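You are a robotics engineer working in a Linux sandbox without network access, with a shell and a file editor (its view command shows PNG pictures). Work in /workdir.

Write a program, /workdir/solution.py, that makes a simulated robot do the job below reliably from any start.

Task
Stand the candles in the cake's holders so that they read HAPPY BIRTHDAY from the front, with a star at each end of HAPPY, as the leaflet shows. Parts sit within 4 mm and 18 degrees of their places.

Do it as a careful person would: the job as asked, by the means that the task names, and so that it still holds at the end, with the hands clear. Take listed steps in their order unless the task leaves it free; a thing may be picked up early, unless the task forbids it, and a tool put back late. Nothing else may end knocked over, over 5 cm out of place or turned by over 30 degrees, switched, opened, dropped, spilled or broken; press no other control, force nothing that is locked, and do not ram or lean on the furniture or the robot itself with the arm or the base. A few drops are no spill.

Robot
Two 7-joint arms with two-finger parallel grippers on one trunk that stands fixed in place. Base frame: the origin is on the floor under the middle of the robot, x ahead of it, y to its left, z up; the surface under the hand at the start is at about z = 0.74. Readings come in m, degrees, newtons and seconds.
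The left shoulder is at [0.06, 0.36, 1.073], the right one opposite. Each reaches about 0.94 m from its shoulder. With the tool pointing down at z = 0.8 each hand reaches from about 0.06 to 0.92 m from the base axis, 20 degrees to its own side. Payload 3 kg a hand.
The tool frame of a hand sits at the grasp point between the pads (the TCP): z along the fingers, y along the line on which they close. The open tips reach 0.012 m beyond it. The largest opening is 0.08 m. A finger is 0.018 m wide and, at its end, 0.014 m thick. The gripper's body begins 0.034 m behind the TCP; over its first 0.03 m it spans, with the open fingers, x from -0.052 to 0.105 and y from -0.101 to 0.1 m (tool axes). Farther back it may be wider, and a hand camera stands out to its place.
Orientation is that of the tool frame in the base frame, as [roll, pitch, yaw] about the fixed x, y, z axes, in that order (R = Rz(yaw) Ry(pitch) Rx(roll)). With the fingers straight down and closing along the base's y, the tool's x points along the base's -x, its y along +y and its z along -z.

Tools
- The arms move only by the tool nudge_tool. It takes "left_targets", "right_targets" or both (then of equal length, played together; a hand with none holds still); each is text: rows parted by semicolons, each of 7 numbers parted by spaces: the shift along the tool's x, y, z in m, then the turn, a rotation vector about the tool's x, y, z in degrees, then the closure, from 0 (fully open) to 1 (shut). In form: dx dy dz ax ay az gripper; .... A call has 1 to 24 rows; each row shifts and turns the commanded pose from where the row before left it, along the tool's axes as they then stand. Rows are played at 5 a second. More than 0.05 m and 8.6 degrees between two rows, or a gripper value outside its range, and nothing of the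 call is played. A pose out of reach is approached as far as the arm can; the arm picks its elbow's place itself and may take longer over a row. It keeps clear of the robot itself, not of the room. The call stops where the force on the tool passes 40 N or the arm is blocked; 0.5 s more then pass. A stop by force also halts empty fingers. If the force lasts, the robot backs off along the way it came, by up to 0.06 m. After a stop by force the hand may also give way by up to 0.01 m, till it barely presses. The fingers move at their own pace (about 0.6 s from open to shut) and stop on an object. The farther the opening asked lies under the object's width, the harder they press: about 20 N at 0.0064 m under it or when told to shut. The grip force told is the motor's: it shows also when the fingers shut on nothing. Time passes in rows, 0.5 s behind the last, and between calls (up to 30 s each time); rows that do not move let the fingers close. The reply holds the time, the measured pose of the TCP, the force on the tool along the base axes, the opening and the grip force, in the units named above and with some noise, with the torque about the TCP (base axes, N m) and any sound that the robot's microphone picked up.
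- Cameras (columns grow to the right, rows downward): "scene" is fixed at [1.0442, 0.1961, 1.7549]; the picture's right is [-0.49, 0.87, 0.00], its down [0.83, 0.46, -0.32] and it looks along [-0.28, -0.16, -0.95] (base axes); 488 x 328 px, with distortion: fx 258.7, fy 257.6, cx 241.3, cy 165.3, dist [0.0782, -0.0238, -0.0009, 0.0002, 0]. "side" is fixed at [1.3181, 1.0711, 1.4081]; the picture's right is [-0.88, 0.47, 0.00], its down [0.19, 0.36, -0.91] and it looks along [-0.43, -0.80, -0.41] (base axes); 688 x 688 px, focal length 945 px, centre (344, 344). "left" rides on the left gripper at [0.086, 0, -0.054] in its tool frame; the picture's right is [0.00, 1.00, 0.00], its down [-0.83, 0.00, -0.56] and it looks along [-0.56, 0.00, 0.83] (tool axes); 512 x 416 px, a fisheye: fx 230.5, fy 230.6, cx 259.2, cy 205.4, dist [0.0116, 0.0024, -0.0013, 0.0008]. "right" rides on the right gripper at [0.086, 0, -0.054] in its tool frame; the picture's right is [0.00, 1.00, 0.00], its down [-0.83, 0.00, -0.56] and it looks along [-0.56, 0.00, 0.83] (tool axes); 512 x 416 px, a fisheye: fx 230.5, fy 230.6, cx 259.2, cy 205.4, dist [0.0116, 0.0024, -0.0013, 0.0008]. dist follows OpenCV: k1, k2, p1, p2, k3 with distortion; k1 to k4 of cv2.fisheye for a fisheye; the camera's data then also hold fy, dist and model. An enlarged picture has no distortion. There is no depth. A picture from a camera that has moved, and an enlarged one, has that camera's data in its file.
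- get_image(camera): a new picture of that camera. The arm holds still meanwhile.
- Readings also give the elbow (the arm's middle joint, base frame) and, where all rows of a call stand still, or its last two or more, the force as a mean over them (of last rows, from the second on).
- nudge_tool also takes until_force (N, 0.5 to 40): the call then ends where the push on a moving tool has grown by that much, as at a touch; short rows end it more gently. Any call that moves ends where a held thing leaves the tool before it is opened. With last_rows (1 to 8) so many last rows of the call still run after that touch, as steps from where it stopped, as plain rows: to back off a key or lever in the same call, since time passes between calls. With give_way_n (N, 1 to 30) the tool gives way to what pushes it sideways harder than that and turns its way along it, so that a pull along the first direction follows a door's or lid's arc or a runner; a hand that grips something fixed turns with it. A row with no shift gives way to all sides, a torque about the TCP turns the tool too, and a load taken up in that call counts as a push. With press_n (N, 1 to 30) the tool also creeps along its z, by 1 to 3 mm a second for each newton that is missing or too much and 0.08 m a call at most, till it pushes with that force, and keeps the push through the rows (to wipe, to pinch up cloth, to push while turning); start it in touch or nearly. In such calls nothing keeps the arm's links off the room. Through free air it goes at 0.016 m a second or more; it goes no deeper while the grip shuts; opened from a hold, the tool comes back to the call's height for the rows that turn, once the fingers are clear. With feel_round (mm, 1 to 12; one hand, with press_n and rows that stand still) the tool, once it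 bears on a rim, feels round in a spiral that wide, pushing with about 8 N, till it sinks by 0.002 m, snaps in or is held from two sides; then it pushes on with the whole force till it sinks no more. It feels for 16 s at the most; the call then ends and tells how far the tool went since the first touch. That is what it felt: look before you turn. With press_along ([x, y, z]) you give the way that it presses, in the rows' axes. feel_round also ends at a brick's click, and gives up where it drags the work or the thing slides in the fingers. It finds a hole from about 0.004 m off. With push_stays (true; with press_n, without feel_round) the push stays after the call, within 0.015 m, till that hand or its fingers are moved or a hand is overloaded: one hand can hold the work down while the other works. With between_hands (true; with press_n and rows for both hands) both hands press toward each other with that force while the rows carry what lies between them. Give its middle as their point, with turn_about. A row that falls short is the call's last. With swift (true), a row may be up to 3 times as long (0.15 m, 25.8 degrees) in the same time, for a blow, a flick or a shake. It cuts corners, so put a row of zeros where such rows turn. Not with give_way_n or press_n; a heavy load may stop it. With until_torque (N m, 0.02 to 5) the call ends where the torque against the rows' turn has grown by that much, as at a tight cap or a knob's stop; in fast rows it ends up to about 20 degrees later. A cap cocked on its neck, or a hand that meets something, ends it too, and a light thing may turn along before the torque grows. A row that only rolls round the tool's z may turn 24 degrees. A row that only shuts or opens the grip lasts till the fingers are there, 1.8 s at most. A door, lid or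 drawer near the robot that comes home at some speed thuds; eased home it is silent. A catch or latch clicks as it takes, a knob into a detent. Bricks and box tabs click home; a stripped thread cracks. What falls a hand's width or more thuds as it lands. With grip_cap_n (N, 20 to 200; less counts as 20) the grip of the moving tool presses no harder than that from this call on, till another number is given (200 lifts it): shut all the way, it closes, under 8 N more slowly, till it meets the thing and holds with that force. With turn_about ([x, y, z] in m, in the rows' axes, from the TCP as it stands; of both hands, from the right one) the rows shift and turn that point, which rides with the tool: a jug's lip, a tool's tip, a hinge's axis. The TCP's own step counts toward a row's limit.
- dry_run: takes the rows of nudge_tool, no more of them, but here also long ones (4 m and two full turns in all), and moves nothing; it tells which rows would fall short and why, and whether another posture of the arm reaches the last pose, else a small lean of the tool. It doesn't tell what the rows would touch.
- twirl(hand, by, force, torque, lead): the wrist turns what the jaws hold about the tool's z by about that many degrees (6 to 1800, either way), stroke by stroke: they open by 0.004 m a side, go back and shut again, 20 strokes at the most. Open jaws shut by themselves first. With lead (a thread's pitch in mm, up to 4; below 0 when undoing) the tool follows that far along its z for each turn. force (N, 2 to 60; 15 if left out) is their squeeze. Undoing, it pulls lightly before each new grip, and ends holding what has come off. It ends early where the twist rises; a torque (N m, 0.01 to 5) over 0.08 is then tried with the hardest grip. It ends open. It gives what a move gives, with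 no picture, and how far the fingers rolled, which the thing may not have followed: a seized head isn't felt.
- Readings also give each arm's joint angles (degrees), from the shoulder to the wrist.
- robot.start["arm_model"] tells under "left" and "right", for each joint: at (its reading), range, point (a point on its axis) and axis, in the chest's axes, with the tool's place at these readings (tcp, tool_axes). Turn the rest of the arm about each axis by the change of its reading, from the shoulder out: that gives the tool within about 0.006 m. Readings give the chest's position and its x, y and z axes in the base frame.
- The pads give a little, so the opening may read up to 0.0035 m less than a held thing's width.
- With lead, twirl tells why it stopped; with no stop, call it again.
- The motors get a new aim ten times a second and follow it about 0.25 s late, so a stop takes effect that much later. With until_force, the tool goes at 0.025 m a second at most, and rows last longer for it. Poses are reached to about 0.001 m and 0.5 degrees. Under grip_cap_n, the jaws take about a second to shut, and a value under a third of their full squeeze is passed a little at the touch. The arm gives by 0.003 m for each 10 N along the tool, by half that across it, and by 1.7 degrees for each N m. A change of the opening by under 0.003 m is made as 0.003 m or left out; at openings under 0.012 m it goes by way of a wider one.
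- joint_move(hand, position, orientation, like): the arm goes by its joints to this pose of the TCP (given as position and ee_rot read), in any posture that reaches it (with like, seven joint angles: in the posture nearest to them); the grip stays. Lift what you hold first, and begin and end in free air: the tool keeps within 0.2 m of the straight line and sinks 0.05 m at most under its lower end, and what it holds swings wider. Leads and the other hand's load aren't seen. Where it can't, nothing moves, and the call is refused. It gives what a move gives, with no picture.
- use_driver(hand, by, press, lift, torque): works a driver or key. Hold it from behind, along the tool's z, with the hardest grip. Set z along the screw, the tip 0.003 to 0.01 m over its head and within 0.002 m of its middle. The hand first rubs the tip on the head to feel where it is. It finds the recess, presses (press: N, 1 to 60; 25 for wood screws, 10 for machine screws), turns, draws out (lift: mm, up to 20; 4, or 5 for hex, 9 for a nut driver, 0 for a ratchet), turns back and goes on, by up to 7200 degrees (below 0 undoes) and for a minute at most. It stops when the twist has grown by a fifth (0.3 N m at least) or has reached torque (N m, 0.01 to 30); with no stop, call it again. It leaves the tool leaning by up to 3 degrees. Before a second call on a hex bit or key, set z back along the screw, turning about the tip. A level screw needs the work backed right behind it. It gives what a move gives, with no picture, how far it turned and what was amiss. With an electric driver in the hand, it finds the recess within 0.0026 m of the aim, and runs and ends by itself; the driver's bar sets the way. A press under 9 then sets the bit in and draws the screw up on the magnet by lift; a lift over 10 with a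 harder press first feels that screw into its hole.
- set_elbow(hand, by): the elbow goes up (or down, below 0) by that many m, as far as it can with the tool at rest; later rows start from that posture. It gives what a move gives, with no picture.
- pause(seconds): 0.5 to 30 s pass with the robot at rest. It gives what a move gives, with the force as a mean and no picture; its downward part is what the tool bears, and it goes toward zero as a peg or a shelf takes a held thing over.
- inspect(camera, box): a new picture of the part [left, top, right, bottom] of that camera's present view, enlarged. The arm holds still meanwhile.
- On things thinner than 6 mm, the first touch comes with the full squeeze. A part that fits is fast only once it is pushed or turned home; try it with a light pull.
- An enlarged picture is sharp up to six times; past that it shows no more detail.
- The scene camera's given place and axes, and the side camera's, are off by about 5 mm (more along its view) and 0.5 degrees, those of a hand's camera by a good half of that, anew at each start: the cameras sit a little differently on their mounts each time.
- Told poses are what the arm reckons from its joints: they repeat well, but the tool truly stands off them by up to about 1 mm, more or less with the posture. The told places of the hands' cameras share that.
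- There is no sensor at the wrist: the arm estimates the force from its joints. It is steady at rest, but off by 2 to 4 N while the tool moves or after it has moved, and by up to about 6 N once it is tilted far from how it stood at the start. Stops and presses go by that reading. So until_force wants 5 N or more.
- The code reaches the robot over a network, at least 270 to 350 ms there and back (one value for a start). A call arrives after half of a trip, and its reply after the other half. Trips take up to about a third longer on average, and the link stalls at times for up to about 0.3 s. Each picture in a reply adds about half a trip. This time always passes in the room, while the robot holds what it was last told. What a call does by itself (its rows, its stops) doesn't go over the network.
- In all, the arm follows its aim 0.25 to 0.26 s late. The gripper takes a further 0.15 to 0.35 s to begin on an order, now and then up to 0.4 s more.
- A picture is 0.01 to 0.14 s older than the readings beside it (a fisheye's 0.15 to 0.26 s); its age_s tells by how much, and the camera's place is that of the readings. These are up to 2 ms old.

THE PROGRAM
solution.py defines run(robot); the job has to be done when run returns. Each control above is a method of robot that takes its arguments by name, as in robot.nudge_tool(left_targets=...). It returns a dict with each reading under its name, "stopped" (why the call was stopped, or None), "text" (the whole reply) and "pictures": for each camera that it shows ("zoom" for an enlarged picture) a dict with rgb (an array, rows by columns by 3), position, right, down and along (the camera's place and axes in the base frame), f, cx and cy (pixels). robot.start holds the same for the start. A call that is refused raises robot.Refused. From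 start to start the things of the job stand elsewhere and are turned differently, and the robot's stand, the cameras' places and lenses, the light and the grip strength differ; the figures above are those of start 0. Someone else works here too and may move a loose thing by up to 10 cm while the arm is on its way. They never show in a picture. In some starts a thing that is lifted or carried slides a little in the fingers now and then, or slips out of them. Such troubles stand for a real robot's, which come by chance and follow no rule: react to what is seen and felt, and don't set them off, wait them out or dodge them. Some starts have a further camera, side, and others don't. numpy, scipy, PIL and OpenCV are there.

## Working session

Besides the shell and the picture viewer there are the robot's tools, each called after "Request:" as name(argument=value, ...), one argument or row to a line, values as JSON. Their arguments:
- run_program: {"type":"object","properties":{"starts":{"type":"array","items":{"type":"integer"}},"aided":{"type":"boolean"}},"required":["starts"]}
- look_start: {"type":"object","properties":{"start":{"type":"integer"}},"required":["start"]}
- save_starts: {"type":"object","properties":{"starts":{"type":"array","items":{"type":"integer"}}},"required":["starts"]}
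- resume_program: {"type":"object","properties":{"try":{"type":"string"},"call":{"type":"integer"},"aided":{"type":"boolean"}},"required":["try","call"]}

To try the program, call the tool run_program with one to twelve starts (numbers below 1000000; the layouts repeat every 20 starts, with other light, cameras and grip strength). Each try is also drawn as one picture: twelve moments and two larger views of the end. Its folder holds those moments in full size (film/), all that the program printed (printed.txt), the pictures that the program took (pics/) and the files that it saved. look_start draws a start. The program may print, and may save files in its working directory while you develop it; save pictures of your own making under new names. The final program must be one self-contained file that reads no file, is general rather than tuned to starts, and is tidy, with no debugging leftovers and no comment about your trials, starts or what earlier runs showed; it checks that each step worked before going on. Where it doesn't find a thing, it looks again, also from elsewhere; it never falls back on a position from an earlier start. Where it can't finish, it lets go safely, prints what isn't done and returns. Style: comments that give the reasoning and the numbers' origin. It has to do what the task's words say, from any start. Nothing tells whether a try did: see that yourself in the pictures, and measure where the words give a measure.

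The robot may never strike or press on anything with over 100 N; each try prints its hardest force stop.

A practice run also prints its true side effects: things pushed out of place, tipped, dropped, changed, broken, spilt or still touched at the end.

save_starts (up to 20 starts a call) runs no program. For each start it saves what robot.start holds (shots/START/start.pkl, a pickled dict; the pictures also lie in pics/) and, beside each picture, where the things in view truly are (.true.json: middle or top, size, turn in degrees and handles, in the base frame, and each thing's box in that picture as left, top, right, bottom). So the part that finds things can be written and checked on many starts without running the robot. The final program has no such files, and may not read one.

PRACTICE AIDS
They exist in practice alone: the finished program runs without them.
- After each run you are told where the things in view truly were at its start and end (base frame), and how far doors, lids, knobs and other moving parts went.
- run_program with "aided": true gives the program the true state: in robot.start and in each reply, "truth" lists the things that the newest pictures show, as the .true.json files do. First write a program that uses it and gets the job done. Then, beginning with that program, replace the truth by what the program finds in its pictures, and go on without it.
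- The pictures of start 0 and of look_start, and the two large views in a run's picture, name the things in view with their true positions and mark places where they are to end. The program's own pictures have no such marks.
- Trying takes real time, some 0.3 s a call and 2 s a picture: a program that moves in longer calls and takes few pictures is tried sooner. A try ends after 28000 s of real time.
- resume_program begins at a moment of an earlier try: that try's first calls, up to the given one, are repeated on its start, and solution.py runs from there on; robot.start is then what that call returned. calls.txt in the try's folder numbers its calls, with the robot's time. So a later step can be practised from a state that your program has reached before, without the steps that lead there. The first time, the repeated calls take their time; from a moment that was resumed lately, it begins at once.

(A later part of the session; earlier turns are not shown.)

View /workdir/my/a.png

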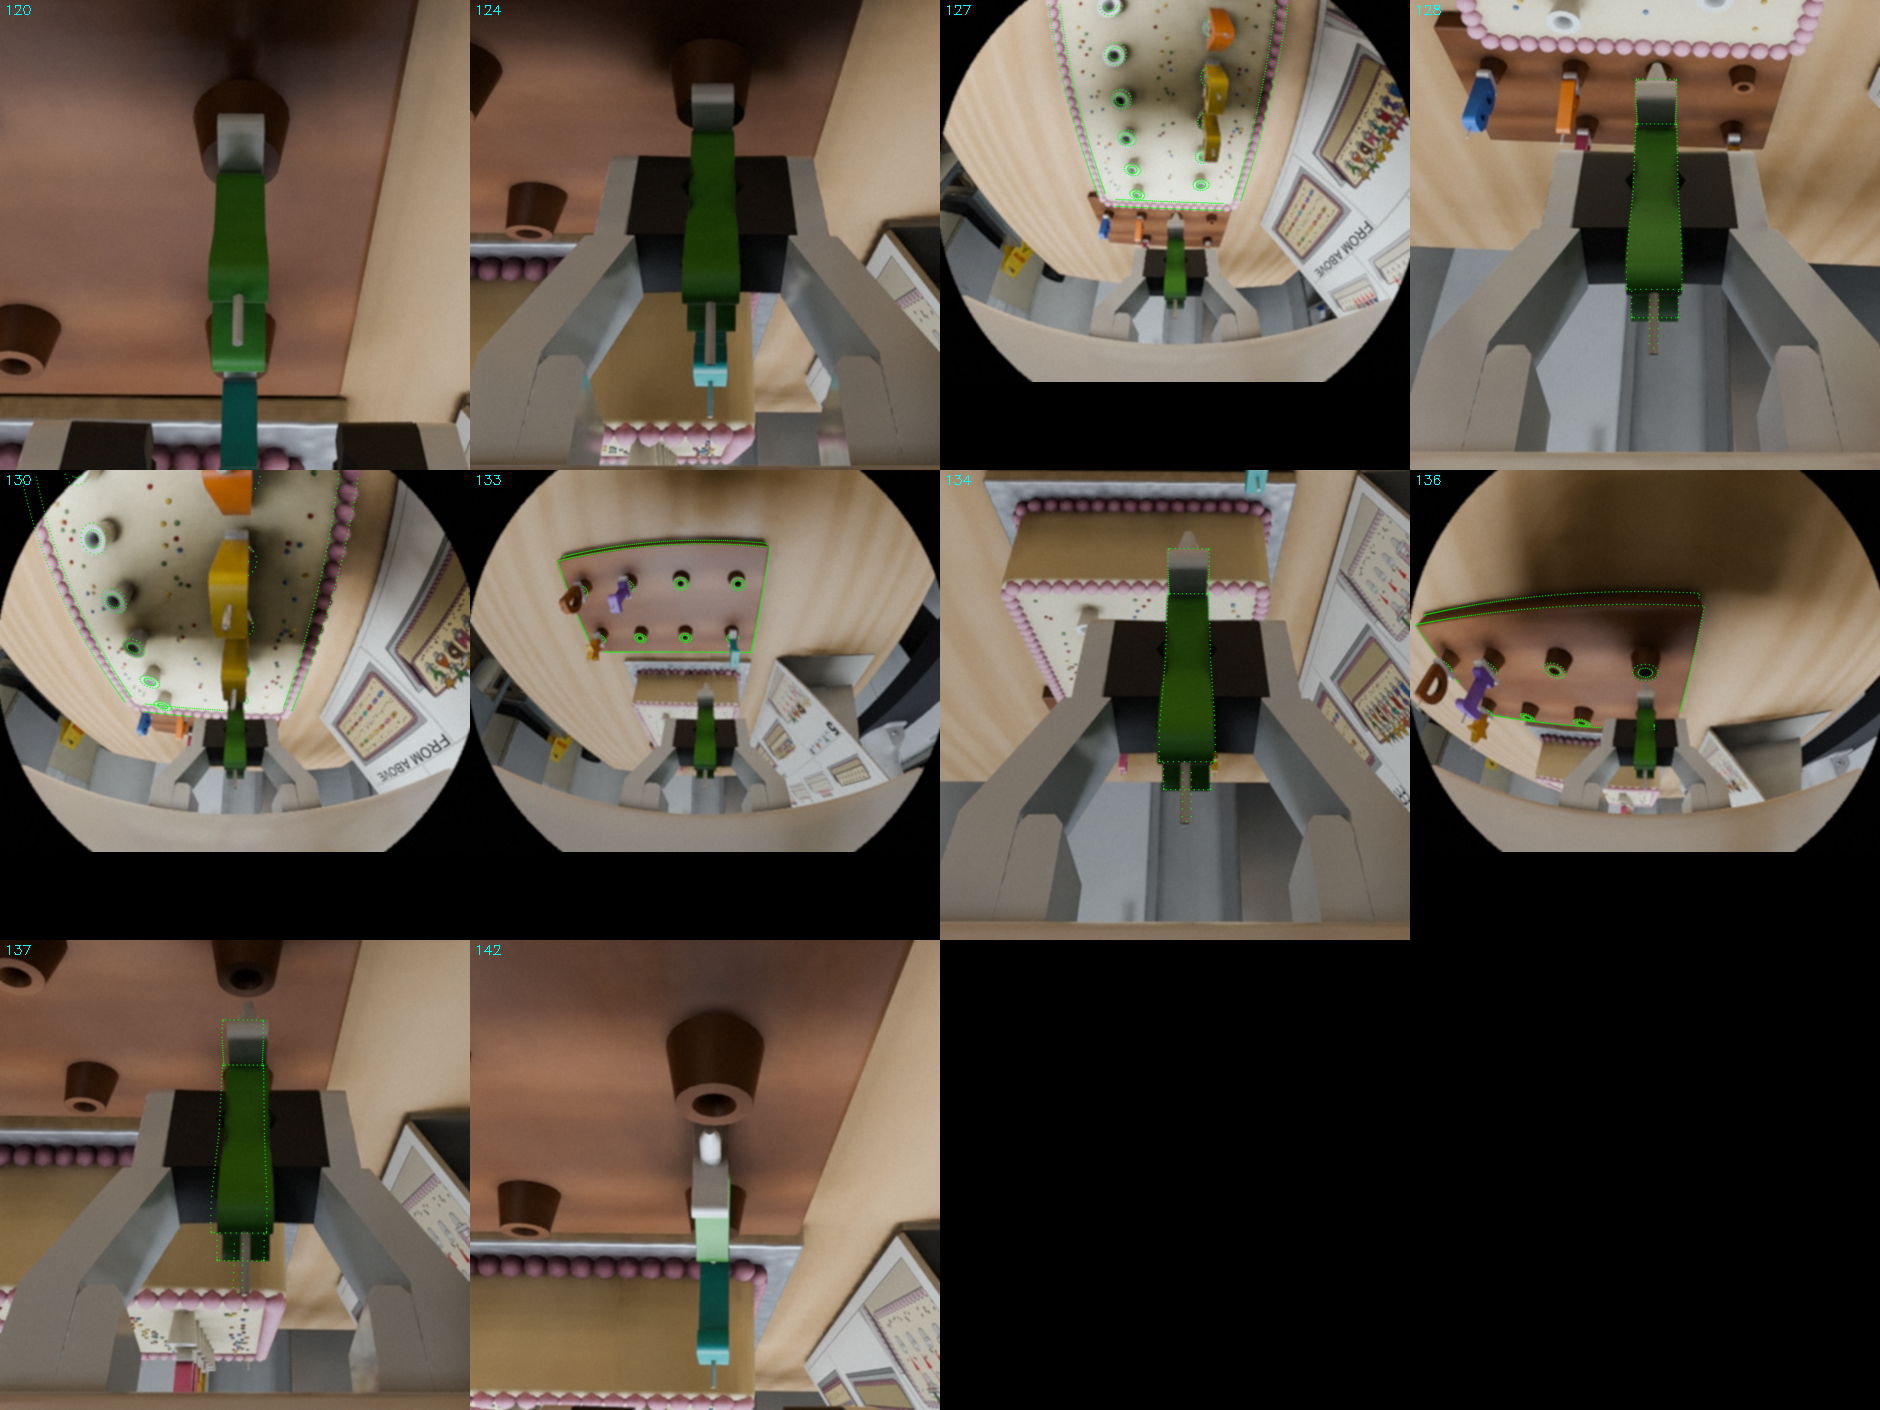

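```bash
cd /workdir && wc -l sol.py && sed -n 1,480p sol.py
```

```text
948 sol.py
"""Stand the letter candles in the cake's holders, so that they read HAPPY BIRTHDAY.

The hand cameras find the cake, the racks and the candles by laying models of their edges on the
pictures. A candle is pinched by its faces from above, carried upright, and let go with its pin most
of the way down the holder. Before each grasp and each insertion the hand looks again from close by,
and afterwards it looks whether the candle sits. Lengths are in m and angles in degrees.
"""

from collections import Counter, namedtuple
from contextlib import suppress
from itertools import product

import cv2
import numpy as np
from numpy.linalg import inv, norm
from scipy.ndimage import gaussian_filter1d
from scipy.optimize import least_squares
from scipy.spatial.distance import cdist
from scipy.spatial.transform import Rotation

MM, TABLE_Z = 0.001, 0.74
X_AXIS, Y_AXIS, Z_AXIS = np.eye(3)

# The holders are numbered from the left as seen from the front, the back row first.
TEXT = "*HAPPY*" + "BIRTHDAY"
# The leaflet's steps: HAPPY, the stars, BIRTH, DAY.
ORDER = (1, 2, 3, 4, 5, 0, 6, 7, 8, 9, 10, 11, 12, 13, 14)


class Trouble(Exception):
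    """Something isn't as it was last seen, so the table has to be looked over again."""


# ---------------------------------------------------------------- poses (4 x 4 matrices)


def pose(position=(0, 0, 0), turn=(0, 0, 0)):
    """A pose from a position and a rotation vector."""
    T = np.eye(4)
    T[:3, :3] = Rotation.from_rotvec(turn, degrees=True).as_matrix()
    T[:3, 3] = position
    return T


def yawed(angle):
    return pose(turn=(0, 0, angle))


def raised(T, height):
    return pose((0, 0, height)) @ T


def swung(turn, height):
    """A turn about the point at this height on the z axis."""
    return pose((0, 0, height), turn) @ pose((0, 0, -height))


def place(T, points):
    return np.asarray(points) @ T[:3, :3].T + T[:3, 3]


def heading(T):
    return np.degrees(np.arctan2(T[1, 0], T[0, 0]))


def difference(A, B):
    """The shift and the rotation vector that lead from A to B, in A's axes."""
    D = inv(A) @ B
    return np.r_[D[:3, 3], Rotation.from_matrix(D[:3, :3]).as_rotvec(degrees=True)]


def unit(v):
    return v / np.maximum(norm(v, axis=-1, keepdims=True), 1e-12)


def hidden(points, eye, blocks):
    """Which points lie behind or in one of the blocks: (pose, lower corner, upper corner)."""
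    result = np.zeros(len(points), bool)
    for T, *corners in blocks:
        start, end = place(inv(T), points), place(inv(T), eye)
        crossing = (np.array(corners)[:, None] - start) / (end - start + 1e-12)
        enter, leave = crossing.min(0).max(1), crossing.max(0).min(1)
        result |= (enter < leave) & (leave > 0) & (enter < 1)
    return result


# ---------------------------------------------------------------- shapes
# A shape tells which of its edges an eye sees, as rows of point and tangent in its own frame.
# All sizes of the parts were measured in enlarged pictures.

EDGE_STEP = 0.8 * MM
CORNERS = np.array([(1, 1), (1, -1), (-1, -1), (-1, 1), (1, 1)])


def line(a, b, step=EDGE_STEP):
    n = max(1, round(norm(b - a) / step))
    return np.c_[a + np.outer((np.arange(n) + 0.5) / n, b - a), np.tile(unit(b - a), (n, 1))]


def rectangle(half, z, step):
    corners = np.c_[CORNERS * half, [z] * 5]
    return [line(a, b, step) for a, b in zip(corners, corners[1:])]


def plate(half, bottom, top, eye):
    """The level edges of a board, as far as the board doesn't hide them itself."""
    edges = np.vstack(rectangle(half, top, 2 * MM) + rectangle(half, bottom, 2 * MM))
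    inner = np.eye(4), (*-np.array(half) + MM, bottom), (*np.array(half) - MM, top - MM)
    return edges[~hidden(edges[:, :3], eye, [inner])]


def rims(seats):
    """The top of a holder or socket is a ring, 14 mm across with a funnel of 8 mm."""
    t = np.linspace(0, 2 * np.pi, 20, endpoint=False)
    out, along = np.c_[np.cos(t), np.sin(t), 0 * t], np.c_[-np.sin(t), np.cos(t), 0 * t]
    return np.vstack([np.c_[seat + radius * out, along] for seat in seats for radius in (7 * MM, 4 * MM)])


def bowl(start, top, bottom, width=None):
    """The right half of an ellipse, as a stroke of a letter."""
    t, half = np.linspace(0, np.pi, 25), (top - bottom) / 2
    return list(zip(start + (width or half) * np.sin(t), bottom + half + half * np.cos(t)))


# Centre lines of the letters' strokes: mm to the right of and above the middle of the foot's underside.
LOW, TOP = 6.8, 31.8
STROKES = {
    "H": [[(-8, LOW), (-8, TOP)], [(8, LOW), (8, TOP)], [(-8, 19.6), (8, 19.6)]],
    "A": [[(-9, LOW), (0, TOP), (9, LOW)], [(-6.3, 13.9), (6.3, 13.9)]],
    "P": [[(-7, LOW), (-7, TOP), *bowl(1, TOP, 17.6), (-7, 17.6)]],
    "Y": [[(-9, TOP), (0, 19.2), (9, TOP)], [(0, 19.2), (0, LOW)]],
    "B": [[(-7, LOW), (-7, TOP), *bowl(0.3, TOP, 19.6), (-7, 19.6), *bowl(2, 19.6, LOW), (-7, LOW)]],
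    "I": [[(-6, TOP), (6, TOP)], [(0, TOP), (0, LOW)], [(-6, LOW), (6, LOW)]],
    "R": [[(-7, LOW), (-7, TOP), *bowl(0.85, TOP, 18.3), (-7, 18.3)], [(0.4, 18.3), (8.5, LOW)]],
    "T": [[(-8.7, TOP), (8.7, TOP)], [(0, TOP), (0, LOW)]],
    "D": [[(-7.2, LOW), (-7.2, TOP), *bowl(-1.5, TOP, LOW, 9.8), (-7.2, LOW)]],
}
HALF_STAR = [(0, 34), (3.4, 25), (11.6, 24.9), (5.6, 18.4), (7, 9), (1.6, 12.4), (1.6, 3.7)]
FOOT = [(-10.7, 1.5), (10.7, 1.5), (10.7, 2.8), (-10.7, 2.8)]
WICK_AT = {"H": -8, "Y": -9, "P": -3.3, "B": -3.3, "R": -3.1, "D": -3.7}
HUES = {"R": 2, "D": 24, "A": 25, "*": 34, "P": 44, "Y": 96, "T": 172, "B": 211, "I": 277, "H": 345}
HALF_THICK, LETTER_TOP, WICK_TOP, PIN_LENGTH = 3.95 * MM, 35 * MM, 42 * MM, 12 * MM
CANDLE_BOX = (-HALF_THICK, -12.5 * MM, 0), (HALF_THICK, 12.5 * MM, LETTER_TOP)


class CandleShape:
    """A letter on a white foot, with a wick. Frame: x out of its face, z up from the foot's underside."""

    CELL, ORIGIN, SIZE = 0.05 * MM, np.array([-16, -2]) * MM, (640, 800)  # the grid it is drawn on

    def __init__(self, kind):
        if kind == "*":
            letter = self.draw([HALF_STAR + [(-w, u) for w, u in HALF_STAR[::-1]]], 1.1, filled=True)
        else:
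            letter = self.draw(STROKES[kind], 3.2)
        foot = self.draw([FOOT], 1.5, filled=True)
        self.hue, self.wick = HUES[kind], WICK_AT.get(kind, 0) * MM * Y_AXIS
        self.core = cv2.erode(letter | foot, np.ones((9, 9), np.uint8))
        self.loops = [*self.outlines(letter, HALF_THICK), *self.outlines(foot, HALF_THICK - 0.2 * MM)]
        cells = 30 * np.argwhere(cv2.erode(letter, np.ones((50, 50), np.uint8))[::30, ::30])[:, ::-1]
        self.wax = np.c_[np.zeros(len(cells)), cells * self.CELL + self.ORIGIN]

    def draw(self, strokes, radius, filled=False):
        drawing = np.zeros(self.SIZE[::-1], np.uint8)
        cells = [np.int32(np.round((np.array(stroke) * MM - self.ORIGIN) / self.CELL)) for stroke in strokes]
        if filled:
            cv2.fillPoly(drawing, cells, 1)
        return cv2.polylines(drawing, cells, filled, 1, round(2 * radius * MM / self.CELL))

    def outlines(self, drawing, half_thick):
        for contour in cv2.findContours(drawing, cv2.RETR_LIST, cv2.CHAIN_APPROX_NONE)[0]:
            flat = gaussian_filter1d(contour[:, 0] * self.CELL + self.ORIGIN, 6, axis=0, mode="wrap")[::2]
            points = np.c_[np.zeros(len(flat)), flat]
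            yield np.c_[points, unit(np.roll(points, -1, 0) - np.roll(points, 1, 0))], half_thick

    def edges(self, eye):
        parts = []
        for loop, half_thick in self.loops:
            across = np.r_[half_thick, np.zeros(5)]
            parts += [loop[::8] + across, loop[::8] - across]
            # Where the narrow side turns away from the eye, its horizon runs across the thickness.
            facing = np.cross(loop[:, 3:], eye - loop[:, :3])[:, 0] > 0
            parts += [line((p - across)[:3], (p + across)[:3]) for p in loop[facing != np.roll(facing, 1)]]
        aside = 0.6 * MM * unit(np.cross(eye - self.wick, Z_AXIS))
        base, tip = self.wick + (LETTER_TOP + MM) * Z_AXIS, self.wick + WICK_TOP * Z_AXIS
        end = tip + np.cross(aside, Z_AXIS)
        parts += [line(base + aside, tip + aside), line(base - aside, tip - aside), line(end - aside, end + aside)]
        edges = np.vstack(parts)
        # An edge is out of sight if the walk from it toward the eye leads through the candle.
        walk = edges[:, None, :3] + unit(eye - edges[:, None, :3]) * np.arange(0.5, 42, 0.8)[:, None] * MM
        cell = np.clip(np.int32((walk[..., 1:] - self.ORIGIN) / self.CELL), 0, np.subtract(self.SIZE, 1))
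        return edges[~((abs(walk[..., 0]) < HALF_THICK) & (self.core[cell[..., 1], cell[..., 0]] > 0)).any(1)]


CANDLES = {kind: CandleShape(kind) for kind in HUES}
# A candle in a seat: its turn from facing the stand's front, and how far it seems to be off the seat's axis.
Candle = namedtuple("Candle", "kind turn offset")


class Stand:
    """The cake or a rack, with the candles in its seats. Frame: x to the front, z = 0 at the seats' rims."""

    def __init__(self, T):
        self.pose, self.holds = T, {}

    def seat(self, n, turn=0):
        return self.pose @ pose(self.seats[n], (0, 0, turn))

    def candle(self, n):
        return self.seat(n, self.holds[n].turn)

    def note(self, n, kind, T):
        off = difference(self.seat(n), T)
        self.holds[n] = Candle(kind, off[5], norm(off[:2]))

    def blocks(self, but=None):
        return [(self.candle(n), *CANDLE_BOX) for n in self.holds if n != but]

    def edges(self, eye):
        # From afar a socket's rim doesn't show, brown on brown, and a candle may stand on any holder.
        edges = np.vstack(self.outlines(eye) + ([rims(self.seats)] if eye[2] < 0.25 else []))
        return edges[~hidden(place(self.pose, edges[:, :3]), place(self.pose, eye), self.blocks())]

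    def summits(self, but=None):
        """Points that a hand coming from above would meet first."""
        points = [place(self.pose, np.vstack(rectangle(self.border, self.border_z + 6 * MM, 0.01))[:, :3])]
        for n in self.holds.keys() - {but}:
            tops = [(0, w * MM, LETTER_TOP) for w in (-11, 0, 11)]
            points.append(place(self.candle(n), [*tops, CANDLES[self.holds[n].kind].wick + WICK_TOP * Z_AXIS]))
        return np.vstack(points)


class Cake(Stand):
    height = TABLE_Z + 0.078  # of the holders' rims
    seats = np.array([(-0.030, (i - 3) * 0.031, 0) for i in range(7)]
                     + [(0.028, (i - 3.5) * 0.031, 0) for i in range(8)])
    border, border_z = np.array([0.0705, 0.1355]), -0.011  # the middles of the pink beads round the top
    # From afar: more magenta (red and blue over green) on the border than 15 mm inside it.
    tint, tinted, plain = np.array([0.5, -1, 0.5]), 0, -0.015

    def outlines(self, eye):
        board = plate((0.093, 0.158), TABLE_Z - self.height, -0.068, eye)
        sponge = np.eye(4), (*-self.border - 0.003, -0.07), (*self.border + 0.003, self.border_z + 0.003)
        edges = [board[~hidden(board[:, :3], eye, [sponge])]]
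        for row in rectangle(self.border, self.border_z, 0.002):
            # A row of beads passes for a tube of 3.7 mm radius with a horizon on each side.
            sideways = np.r_[3.7 * MM * unit(np.cross(eye - row[0, :3], row[0, 3:])), np.zeros(3)]
            edges += [row[6:-6] + sideways, row[6:-6] - sideways]  # less the round corners
        return edges


class Rack(Stand):
    height = TABLE_Z + 0.026
    seats = np.array([(x, y, 0) for y in (-0.034, 0.034) for x in (-0.081, -0.027, 0.027, 0.081)])
    border, border_z = np.array([0.110, 0.0697]), -0.013  # the edge of the board's top
    # From afar: darker and redder 10 mm inside the border than 10 mm outside it.
    tint, tinted, plain = np.array([0.5, -1, 0]), -0.01, 0.01

    def outlines(self, eye):
        return [plate(self.border, TABLE_Z - self.height, self.border_z, eye)]


# ---------------------------------------------------------------- pictures

# Neighbouring edge points share their errors, so a whole outline counts as 60 readings to a pixel.
EDGE_TRUST = 60
# A model that lies right scores 0.35 to 0.6 (see View.agreement), one that lies elsewhere about 0.1.
# Small things far off score 0.3 only.
MATCH, FAINT_MATCH = 0.25, 0.18


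def sample(image, uv):
    """The image's values at pixel places in an array of any shape; zero outside."""
    flat = np.float32(uv.reshape(-1, 2))
    padded = np.pad(flat, ((0, -len(flat) % 1024), (0, 0))).reshape(-1, 1024, 2)
    values = cv2.remap(image, padded, None, cv2.INTER_LINEAR)
    return values.reshape(-1, *image.shape[2:])[: len(flat)].reshape(*uv.shape[:-1], *image.shape[2:])


def camera_pose(picture):
    T = pose(picture["position"])
    T[:3, :3] = np.transpose([picture["right"], picture["down"], picture["along"]])
    return T


def project(picture, camera, points):
    """Pixel places of points for a hand's camera: a fisheye, or without distortion when enlarged."""
    local = (points - camera[:3, 3]) @ camera[:3, :3]
    xy = local[..., :2] / np.maximum(local[..., 2:], 1e-3)
    if picture.get("model") == "fisheye":
        radius = norm(xy, axis=-1, keepdims=True) + 1e-9
        angle = np.arctan(radius)
        xy = xy * angle * np.polyval([*picture["dist"][::-1], 1], angle**2) / radius
    return xy * (picture["f"], picture.get("fy", picture["f"])) + (picture["cx"], picture["cy"])


class View:
    """A picture in which shapes are sought. `blocks` stand in the line of sight."""

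    def __init__(self, picture, correction, blocks):
        self.picture, self.blocks = picture, blocks
        self.camera = camera_pose(picture) @ correction
        self.eye = self.camera[:3, 3]
        # In logarithms an edge is as strong in a shadow as in the light; the 25 tames the grain in black.
        self.log = np.log(np.float32(picture["rgb"]) + 25)
        grey = self.log.mean(2, keepdims=True)
        channels = cv2.GaussianBlur(np.dstack([grey, 1.5 * (self.log - grey)]), (0, 0), 1.0)
        gx, gy = (cv2.Sobel(channels, -1, *order, scale=1 / 8) for order in ((1, 0), (0, 1)))
        xx, xy, yy = (gx * gx).sum(2), (gx * gy).sum(2), (gy * gy).sum(2)
        self.tensor = np.dstack([xx, 2 * xy, yy])
        self.grain = 6 * float(np.median(xx + yy)) + 1e-5  # most pixels lie on no edge
        # The edges' direction as a vector of twice their angle: of length 1 on a clear edge, 0 in mere grain.
        strongest = cv2.dilate(xx + yy, np.ones((5, 5)))
        self.direction = np.dstack([xx - yy, 2 * xy]) / (strongest + self.grain)[..., None]

    def project(self, points):
        return project(self.picture, self.camera, points)

    def pixel_size(self, T):
        return norm(T[:3, 3] - self.eye) / self.picture["f"]

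    def shows(self, points):
        uv = self.project(points)
        inside = ((uv > 4) & (uv < np.array(self.log.shape[1::-1]) - 5)).all(1)
        return inside & ~hidden(points, self.eye, self.blocks)

    def edges(self, shape, T):
        """The shape's edge points in sight (in its frame), their normals in the picture, their weights."""
        edges = shape.edges(place(inv(T), self.eye))
        edges = edges[self.shows(place(T, edges[:, :3]))]
        points, uv = edges[:, :3], self.project(place(T, edges[:, :3]))
        run = self.project(place(T, points + EDGE_STEP * edges[:, 3:])) - uv
        normals, length = unit(run)[:, ::-1] * (1, -1), norm(run, axis=1)
        # Edges count by their length in the picture, and once where several fall together. The few edges
        # that run one way count about as much as the many that run another: each kind fixes one direction.
        parallel, longest = (normals @ normals.T) ** 8, length.max(initial=1)
        together = np.exp(-cdist(uv, uv, "sqeuclidean") / longest**2) * parallel
        weights = length / np.maximum(together @ length, longest)
        weights /= parallel @ weights + 0.15 * weights.sum()
        return points, normals, weights / weights.sum()

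    def agreement(self, points, normals, weights, blur=0.7):
        """How well the picture's edges follow the given ones, from -1 to 1."""
        found = sample(cv2.GaussianBlur(self.direction, (0, 0), blur), self.project(points))
        nx, ny = normals.T
        return (found[..., 0] * (nx * nx - ny * ny) + found[..., 1] * 2 * nx * ny) @ weights / weights.sum()

    def score(self, shape, T):
        points, normals, weights = self.edges(shape, T)
        return self.agreement(place(T, points), normals, weights) if len(points) > 10 else 0.0

    def search(self, shape, starts, reach):
        """The best of the poses `starts`, each shifted on a grid by up to `reach` along its own axes."""
        best_score, best = -1, starts[0]
        for T in starts:
            points, normals, weights = self.edges(shape, T)
            if len(points) <= 10:
                continue
            few = slice(None, None, len(points) // 500 + 1)
            step = max(2 * self.pixel_size(T), max(reach) / 20)
            grid = step * np.array(list(product(*(np.arange(-(r // step), r // step + 1) for r in reach))))
            scores = self.agreement(place(T, points[few] + grid[:, None]), normals[few], weights[few],
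                                    0.5 * step / self.pixel_size(T))
            if scores.max() > best_score:
                best_score, best = scores.max(), T @ pose(grid[scores.argmax()])
        return best

    def gaps(self, uv, normals, reach):
        """How far along each normal the picture's edge lies (pixels), and how clear and near it is."""
        offsets = np.arange(-reach - 0.5, reach + 0.6, 0.5)
        nx, ny = normals.T
        tensors = sample(self.tensor, uv[:, None] + offsets[:, None] * normals[:, None])
        strength = np.einsum("nkc,nc->nk", tensors, np.c_[nx * nx, nx * ny, ny * ny])
        before, here, after = strength[:, :-2], strength[:, 1:-1], strength[:, 2:]
        peaks = (here > before) & (here >= after)
        quality = peaks * here / (here + self.grain) * np.exp(-((offsets[1:-1] / reach) ** 2))
        summit = offsets[1:-1] + peaks * 0.25 * (before - after) / np.minimum(before + after - 2 * here, -1e-12)
        best = np.arange(len(uv)), quality.argmax(1)
        return summit[best], quality[best]

    def refine(self, shape, T, spread):
        """Pull the shape's edges onto the picture's. `spread` (shift and turn in the shape's axes) tells
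        how far the pose may lie from the given one, and so settles what the picture leaves open."""
        expected, free = T, np.flatnonzero(spread)
        ways = np.diag(spread)[free]
        for reach in (5, 4, 3, 3, 2, 2):
            points, normals, weights = self.edges(shape, T)
            if len(points) <= 10:
                break
            uv = self.project(place(T, points))
            gaps, quality = self.gaps(uv, normals, reach)
            slopes = np.array([((self.project(place(T @ pose(d[:3], d[3:]), points)) - uv) * normals).sum(1)
                               for d in ways / 100]) * 100
            off, step = difference(expected, T)[free] / np.take(spread, free), np.zeros(len(free))
            for _ in range(4):  # least squares, in which edges that don't fit count less and less
                trust = EDGE_TRUST * weights * quality / (1 + (3 * (gaps - step @ slopes) / reach) ** 2)
                step = np.linalg.solve((slopes * trust) @ slopes.T + np.eye(len(free)), slopes * trust @ gaps - off)
            T = T @ pose(*np.split(step @ ways, 2))
        return T

    def locate(self, shape, T, reach, turn=0):
        """Score and pose of a thing that stands at T's height, within `reach` and `turn` of T."""
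        starts = [T @ yawed(angle) for angle in np.linspace(-turn, turn, 13)] if turn else [T]
        T = self.refine(shape, self.search(shape, starts, (reach, reach, 0)), (5 * MM, 5 * MM, 0, 0, 0, 2))
        return self.score(shape, T), T

    def identify(self, seat):
        """The kind and pose of the candle that stands at this place, if one does."""
        best_score, best = FAINT_MATCH, None
        for (kind, shape), turn in product(CANDLES.items(), (0, 180)):
            T = seat @ yawed(turn)
            colour = np.median(sample(self.picture["rgb"], self.project(place(T, shape.wax))), axis=0)
            hue = cv2.cvtColor(np.float32([[colour]]), cv2.COLOR_RGB2HSV)[0, 0, 0]
            off = abs((hue - shape.hue + 180) % 360 - 180)
            # A colour cast shifts a hue by up to 25 degrees, so the hue only tips the scales, as between
            # P and R. Letters that look the same from behind aren't tried from both sides.
            if off < 45 and (turn == 0 or kind in "BDPR"):
                score, T = self.locate(shape, T, 4 * MM)
                if score - off / 500 > best_score:
                    best_score, best = score - off / 500, (kind, T)
        return best

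    def find_candle(self, kind, T, reach, turn):
        """The pose of this candle near T, if it is there."""
        score, T = self.locate(CANDLES[kind], T, reach, turn)
        return T if score > MATCH else None

    def spot(self, kind):
        """Where on the whole table a stand of this kind may be: (contrast, pose), the best first."""
        cell = 0.004
        x, y = np.meshgrid(np.arange(0.3, 1.05, cell), np.arange(-0.65, 0.65, cell), indexing="ij")
        points = np.stack([x, y, np.full_like(x, kind.height + kind.border_z)], -1).reshape(-1, 3)
        top = sample(np.float32(self.log @ kind.tint), self.project(points))
        top = np.where(self.shows(points), top, np.median(top)).reshape(x.shape)
        turns, contrast = np.arange(-60, 61, 4), []
        for turn in turns:
            sides = []
            for ends in zip(CORNERS, CORNERS[1:]):
                bands = np.zeros((2, 91, 91), np.float32)
                for band, margin in zip(bands, (kind.tinted, kind.plain)):
                    stretch = (ends * (kind.border + margin)) @ yawed(turn)[:2, :2].T
                    cv2.polylines(band, [np.int32(np.round(stretch[:, ::-1] / cell + 45))], False, 1)
                sides.append(cv2.filter2D(top, -1, bands[0] / bands[0].sum() - bands[1] / bands[1].sum()))
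            contrast.append(np.min(sides, axis=0))  # all four sides have to be there
        best, turn = np.max(contrast, axis=0), turns[np.argmax(contrast, axis=0)]
        peaks = np.argwhere((best == cv2.dilate(best, np.ones((41, 41)))) & (best > 0.01))
        found = [(best[i, j], pose((x[i, j], y[i, j], kind.height), (0, 0, turn[i, j]))) for i, j in peaks
                 if np.hypot(x[i, j], abs(y[i, j]) - 0.2) < 0.95]  # what lies farther is of no use to either hand
        return sorted(found, key=lambda item: -item[0])


# ---------------------------------------------------------------- the hands

OPEN, AJAR, SHUT = 0.0, 0.7, 1.0  # ajar is 24 mm: 8 mm of room on each side, yet clear of the other row
GRIP_HEIGHT = 23 * MM  # the pads then cover the letter's middle, and the tips stay 11 mm over the rim
CARRY_Z = Cake.height + WICK_TOP + PIN_LENGTH + GRIP_HEIGHT + 0.02  # a held pin passes 20 mm over the wicks
FIRM = (0.5 * MM, 0.5 * MM, 0.5 * MM, 0.5, 1, 1)  # the spread of a candle's pose in a grip that has held
HIGH_Z = 1.07  # the leaflet stands 1.01 high, between the robot and the cake
# From the arm's model: the wrist lies 0.207 behind the tool and 0.088 toward the shoulder, and at most
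# 0.7194 from the shoulder. The last joint ends 119 degrees from where the camera points at the shoulder.
WRIST_BEHIND, WRIST_OFFSET, LONGEST_STRETCH, EASY_STRETCH, LAST_JOINT_END = 0.2071, 0.088, 0.7175, 0.706, 119
# The gripper as boxes in the tool's frame, with 2 to 3 mm to spare: palm, motor and bracket, camera.
PALM = (-0.026, -0.104, -0.14), (0.026, 0.104, -0.034)
HAND_BOXES = PALM, ((-0.055, -0.025, -0.14), (0.06, 0.025, -0.032)), ((0.06, -0.025, -0.14), (0.098, 0.025, -0.037))


class Hand:
    """One arm with its gripper and camera."""

    def __init__(self, robot, name):
        self.robot, self.name, self.side = robot, name, 1 if name == "left" else -1
        self.readings, self.closure = robot.start, OPEN
        self.shoulder = np.add(robot.start["chest position"], (0.06, 0.36 * self.side, 0))
        self.lens = robot.start["pictures"][name]
        self.mount = inv(self.pose) @ camera_pose(self.lens)
        self.correction = None  # from the camera's told pose to its true one, once calibrated
        self.kind, self.grip, self.bias = None, None, None  # the candle held, and its pose in the tool's frame

    @property
    def pose(self):
```

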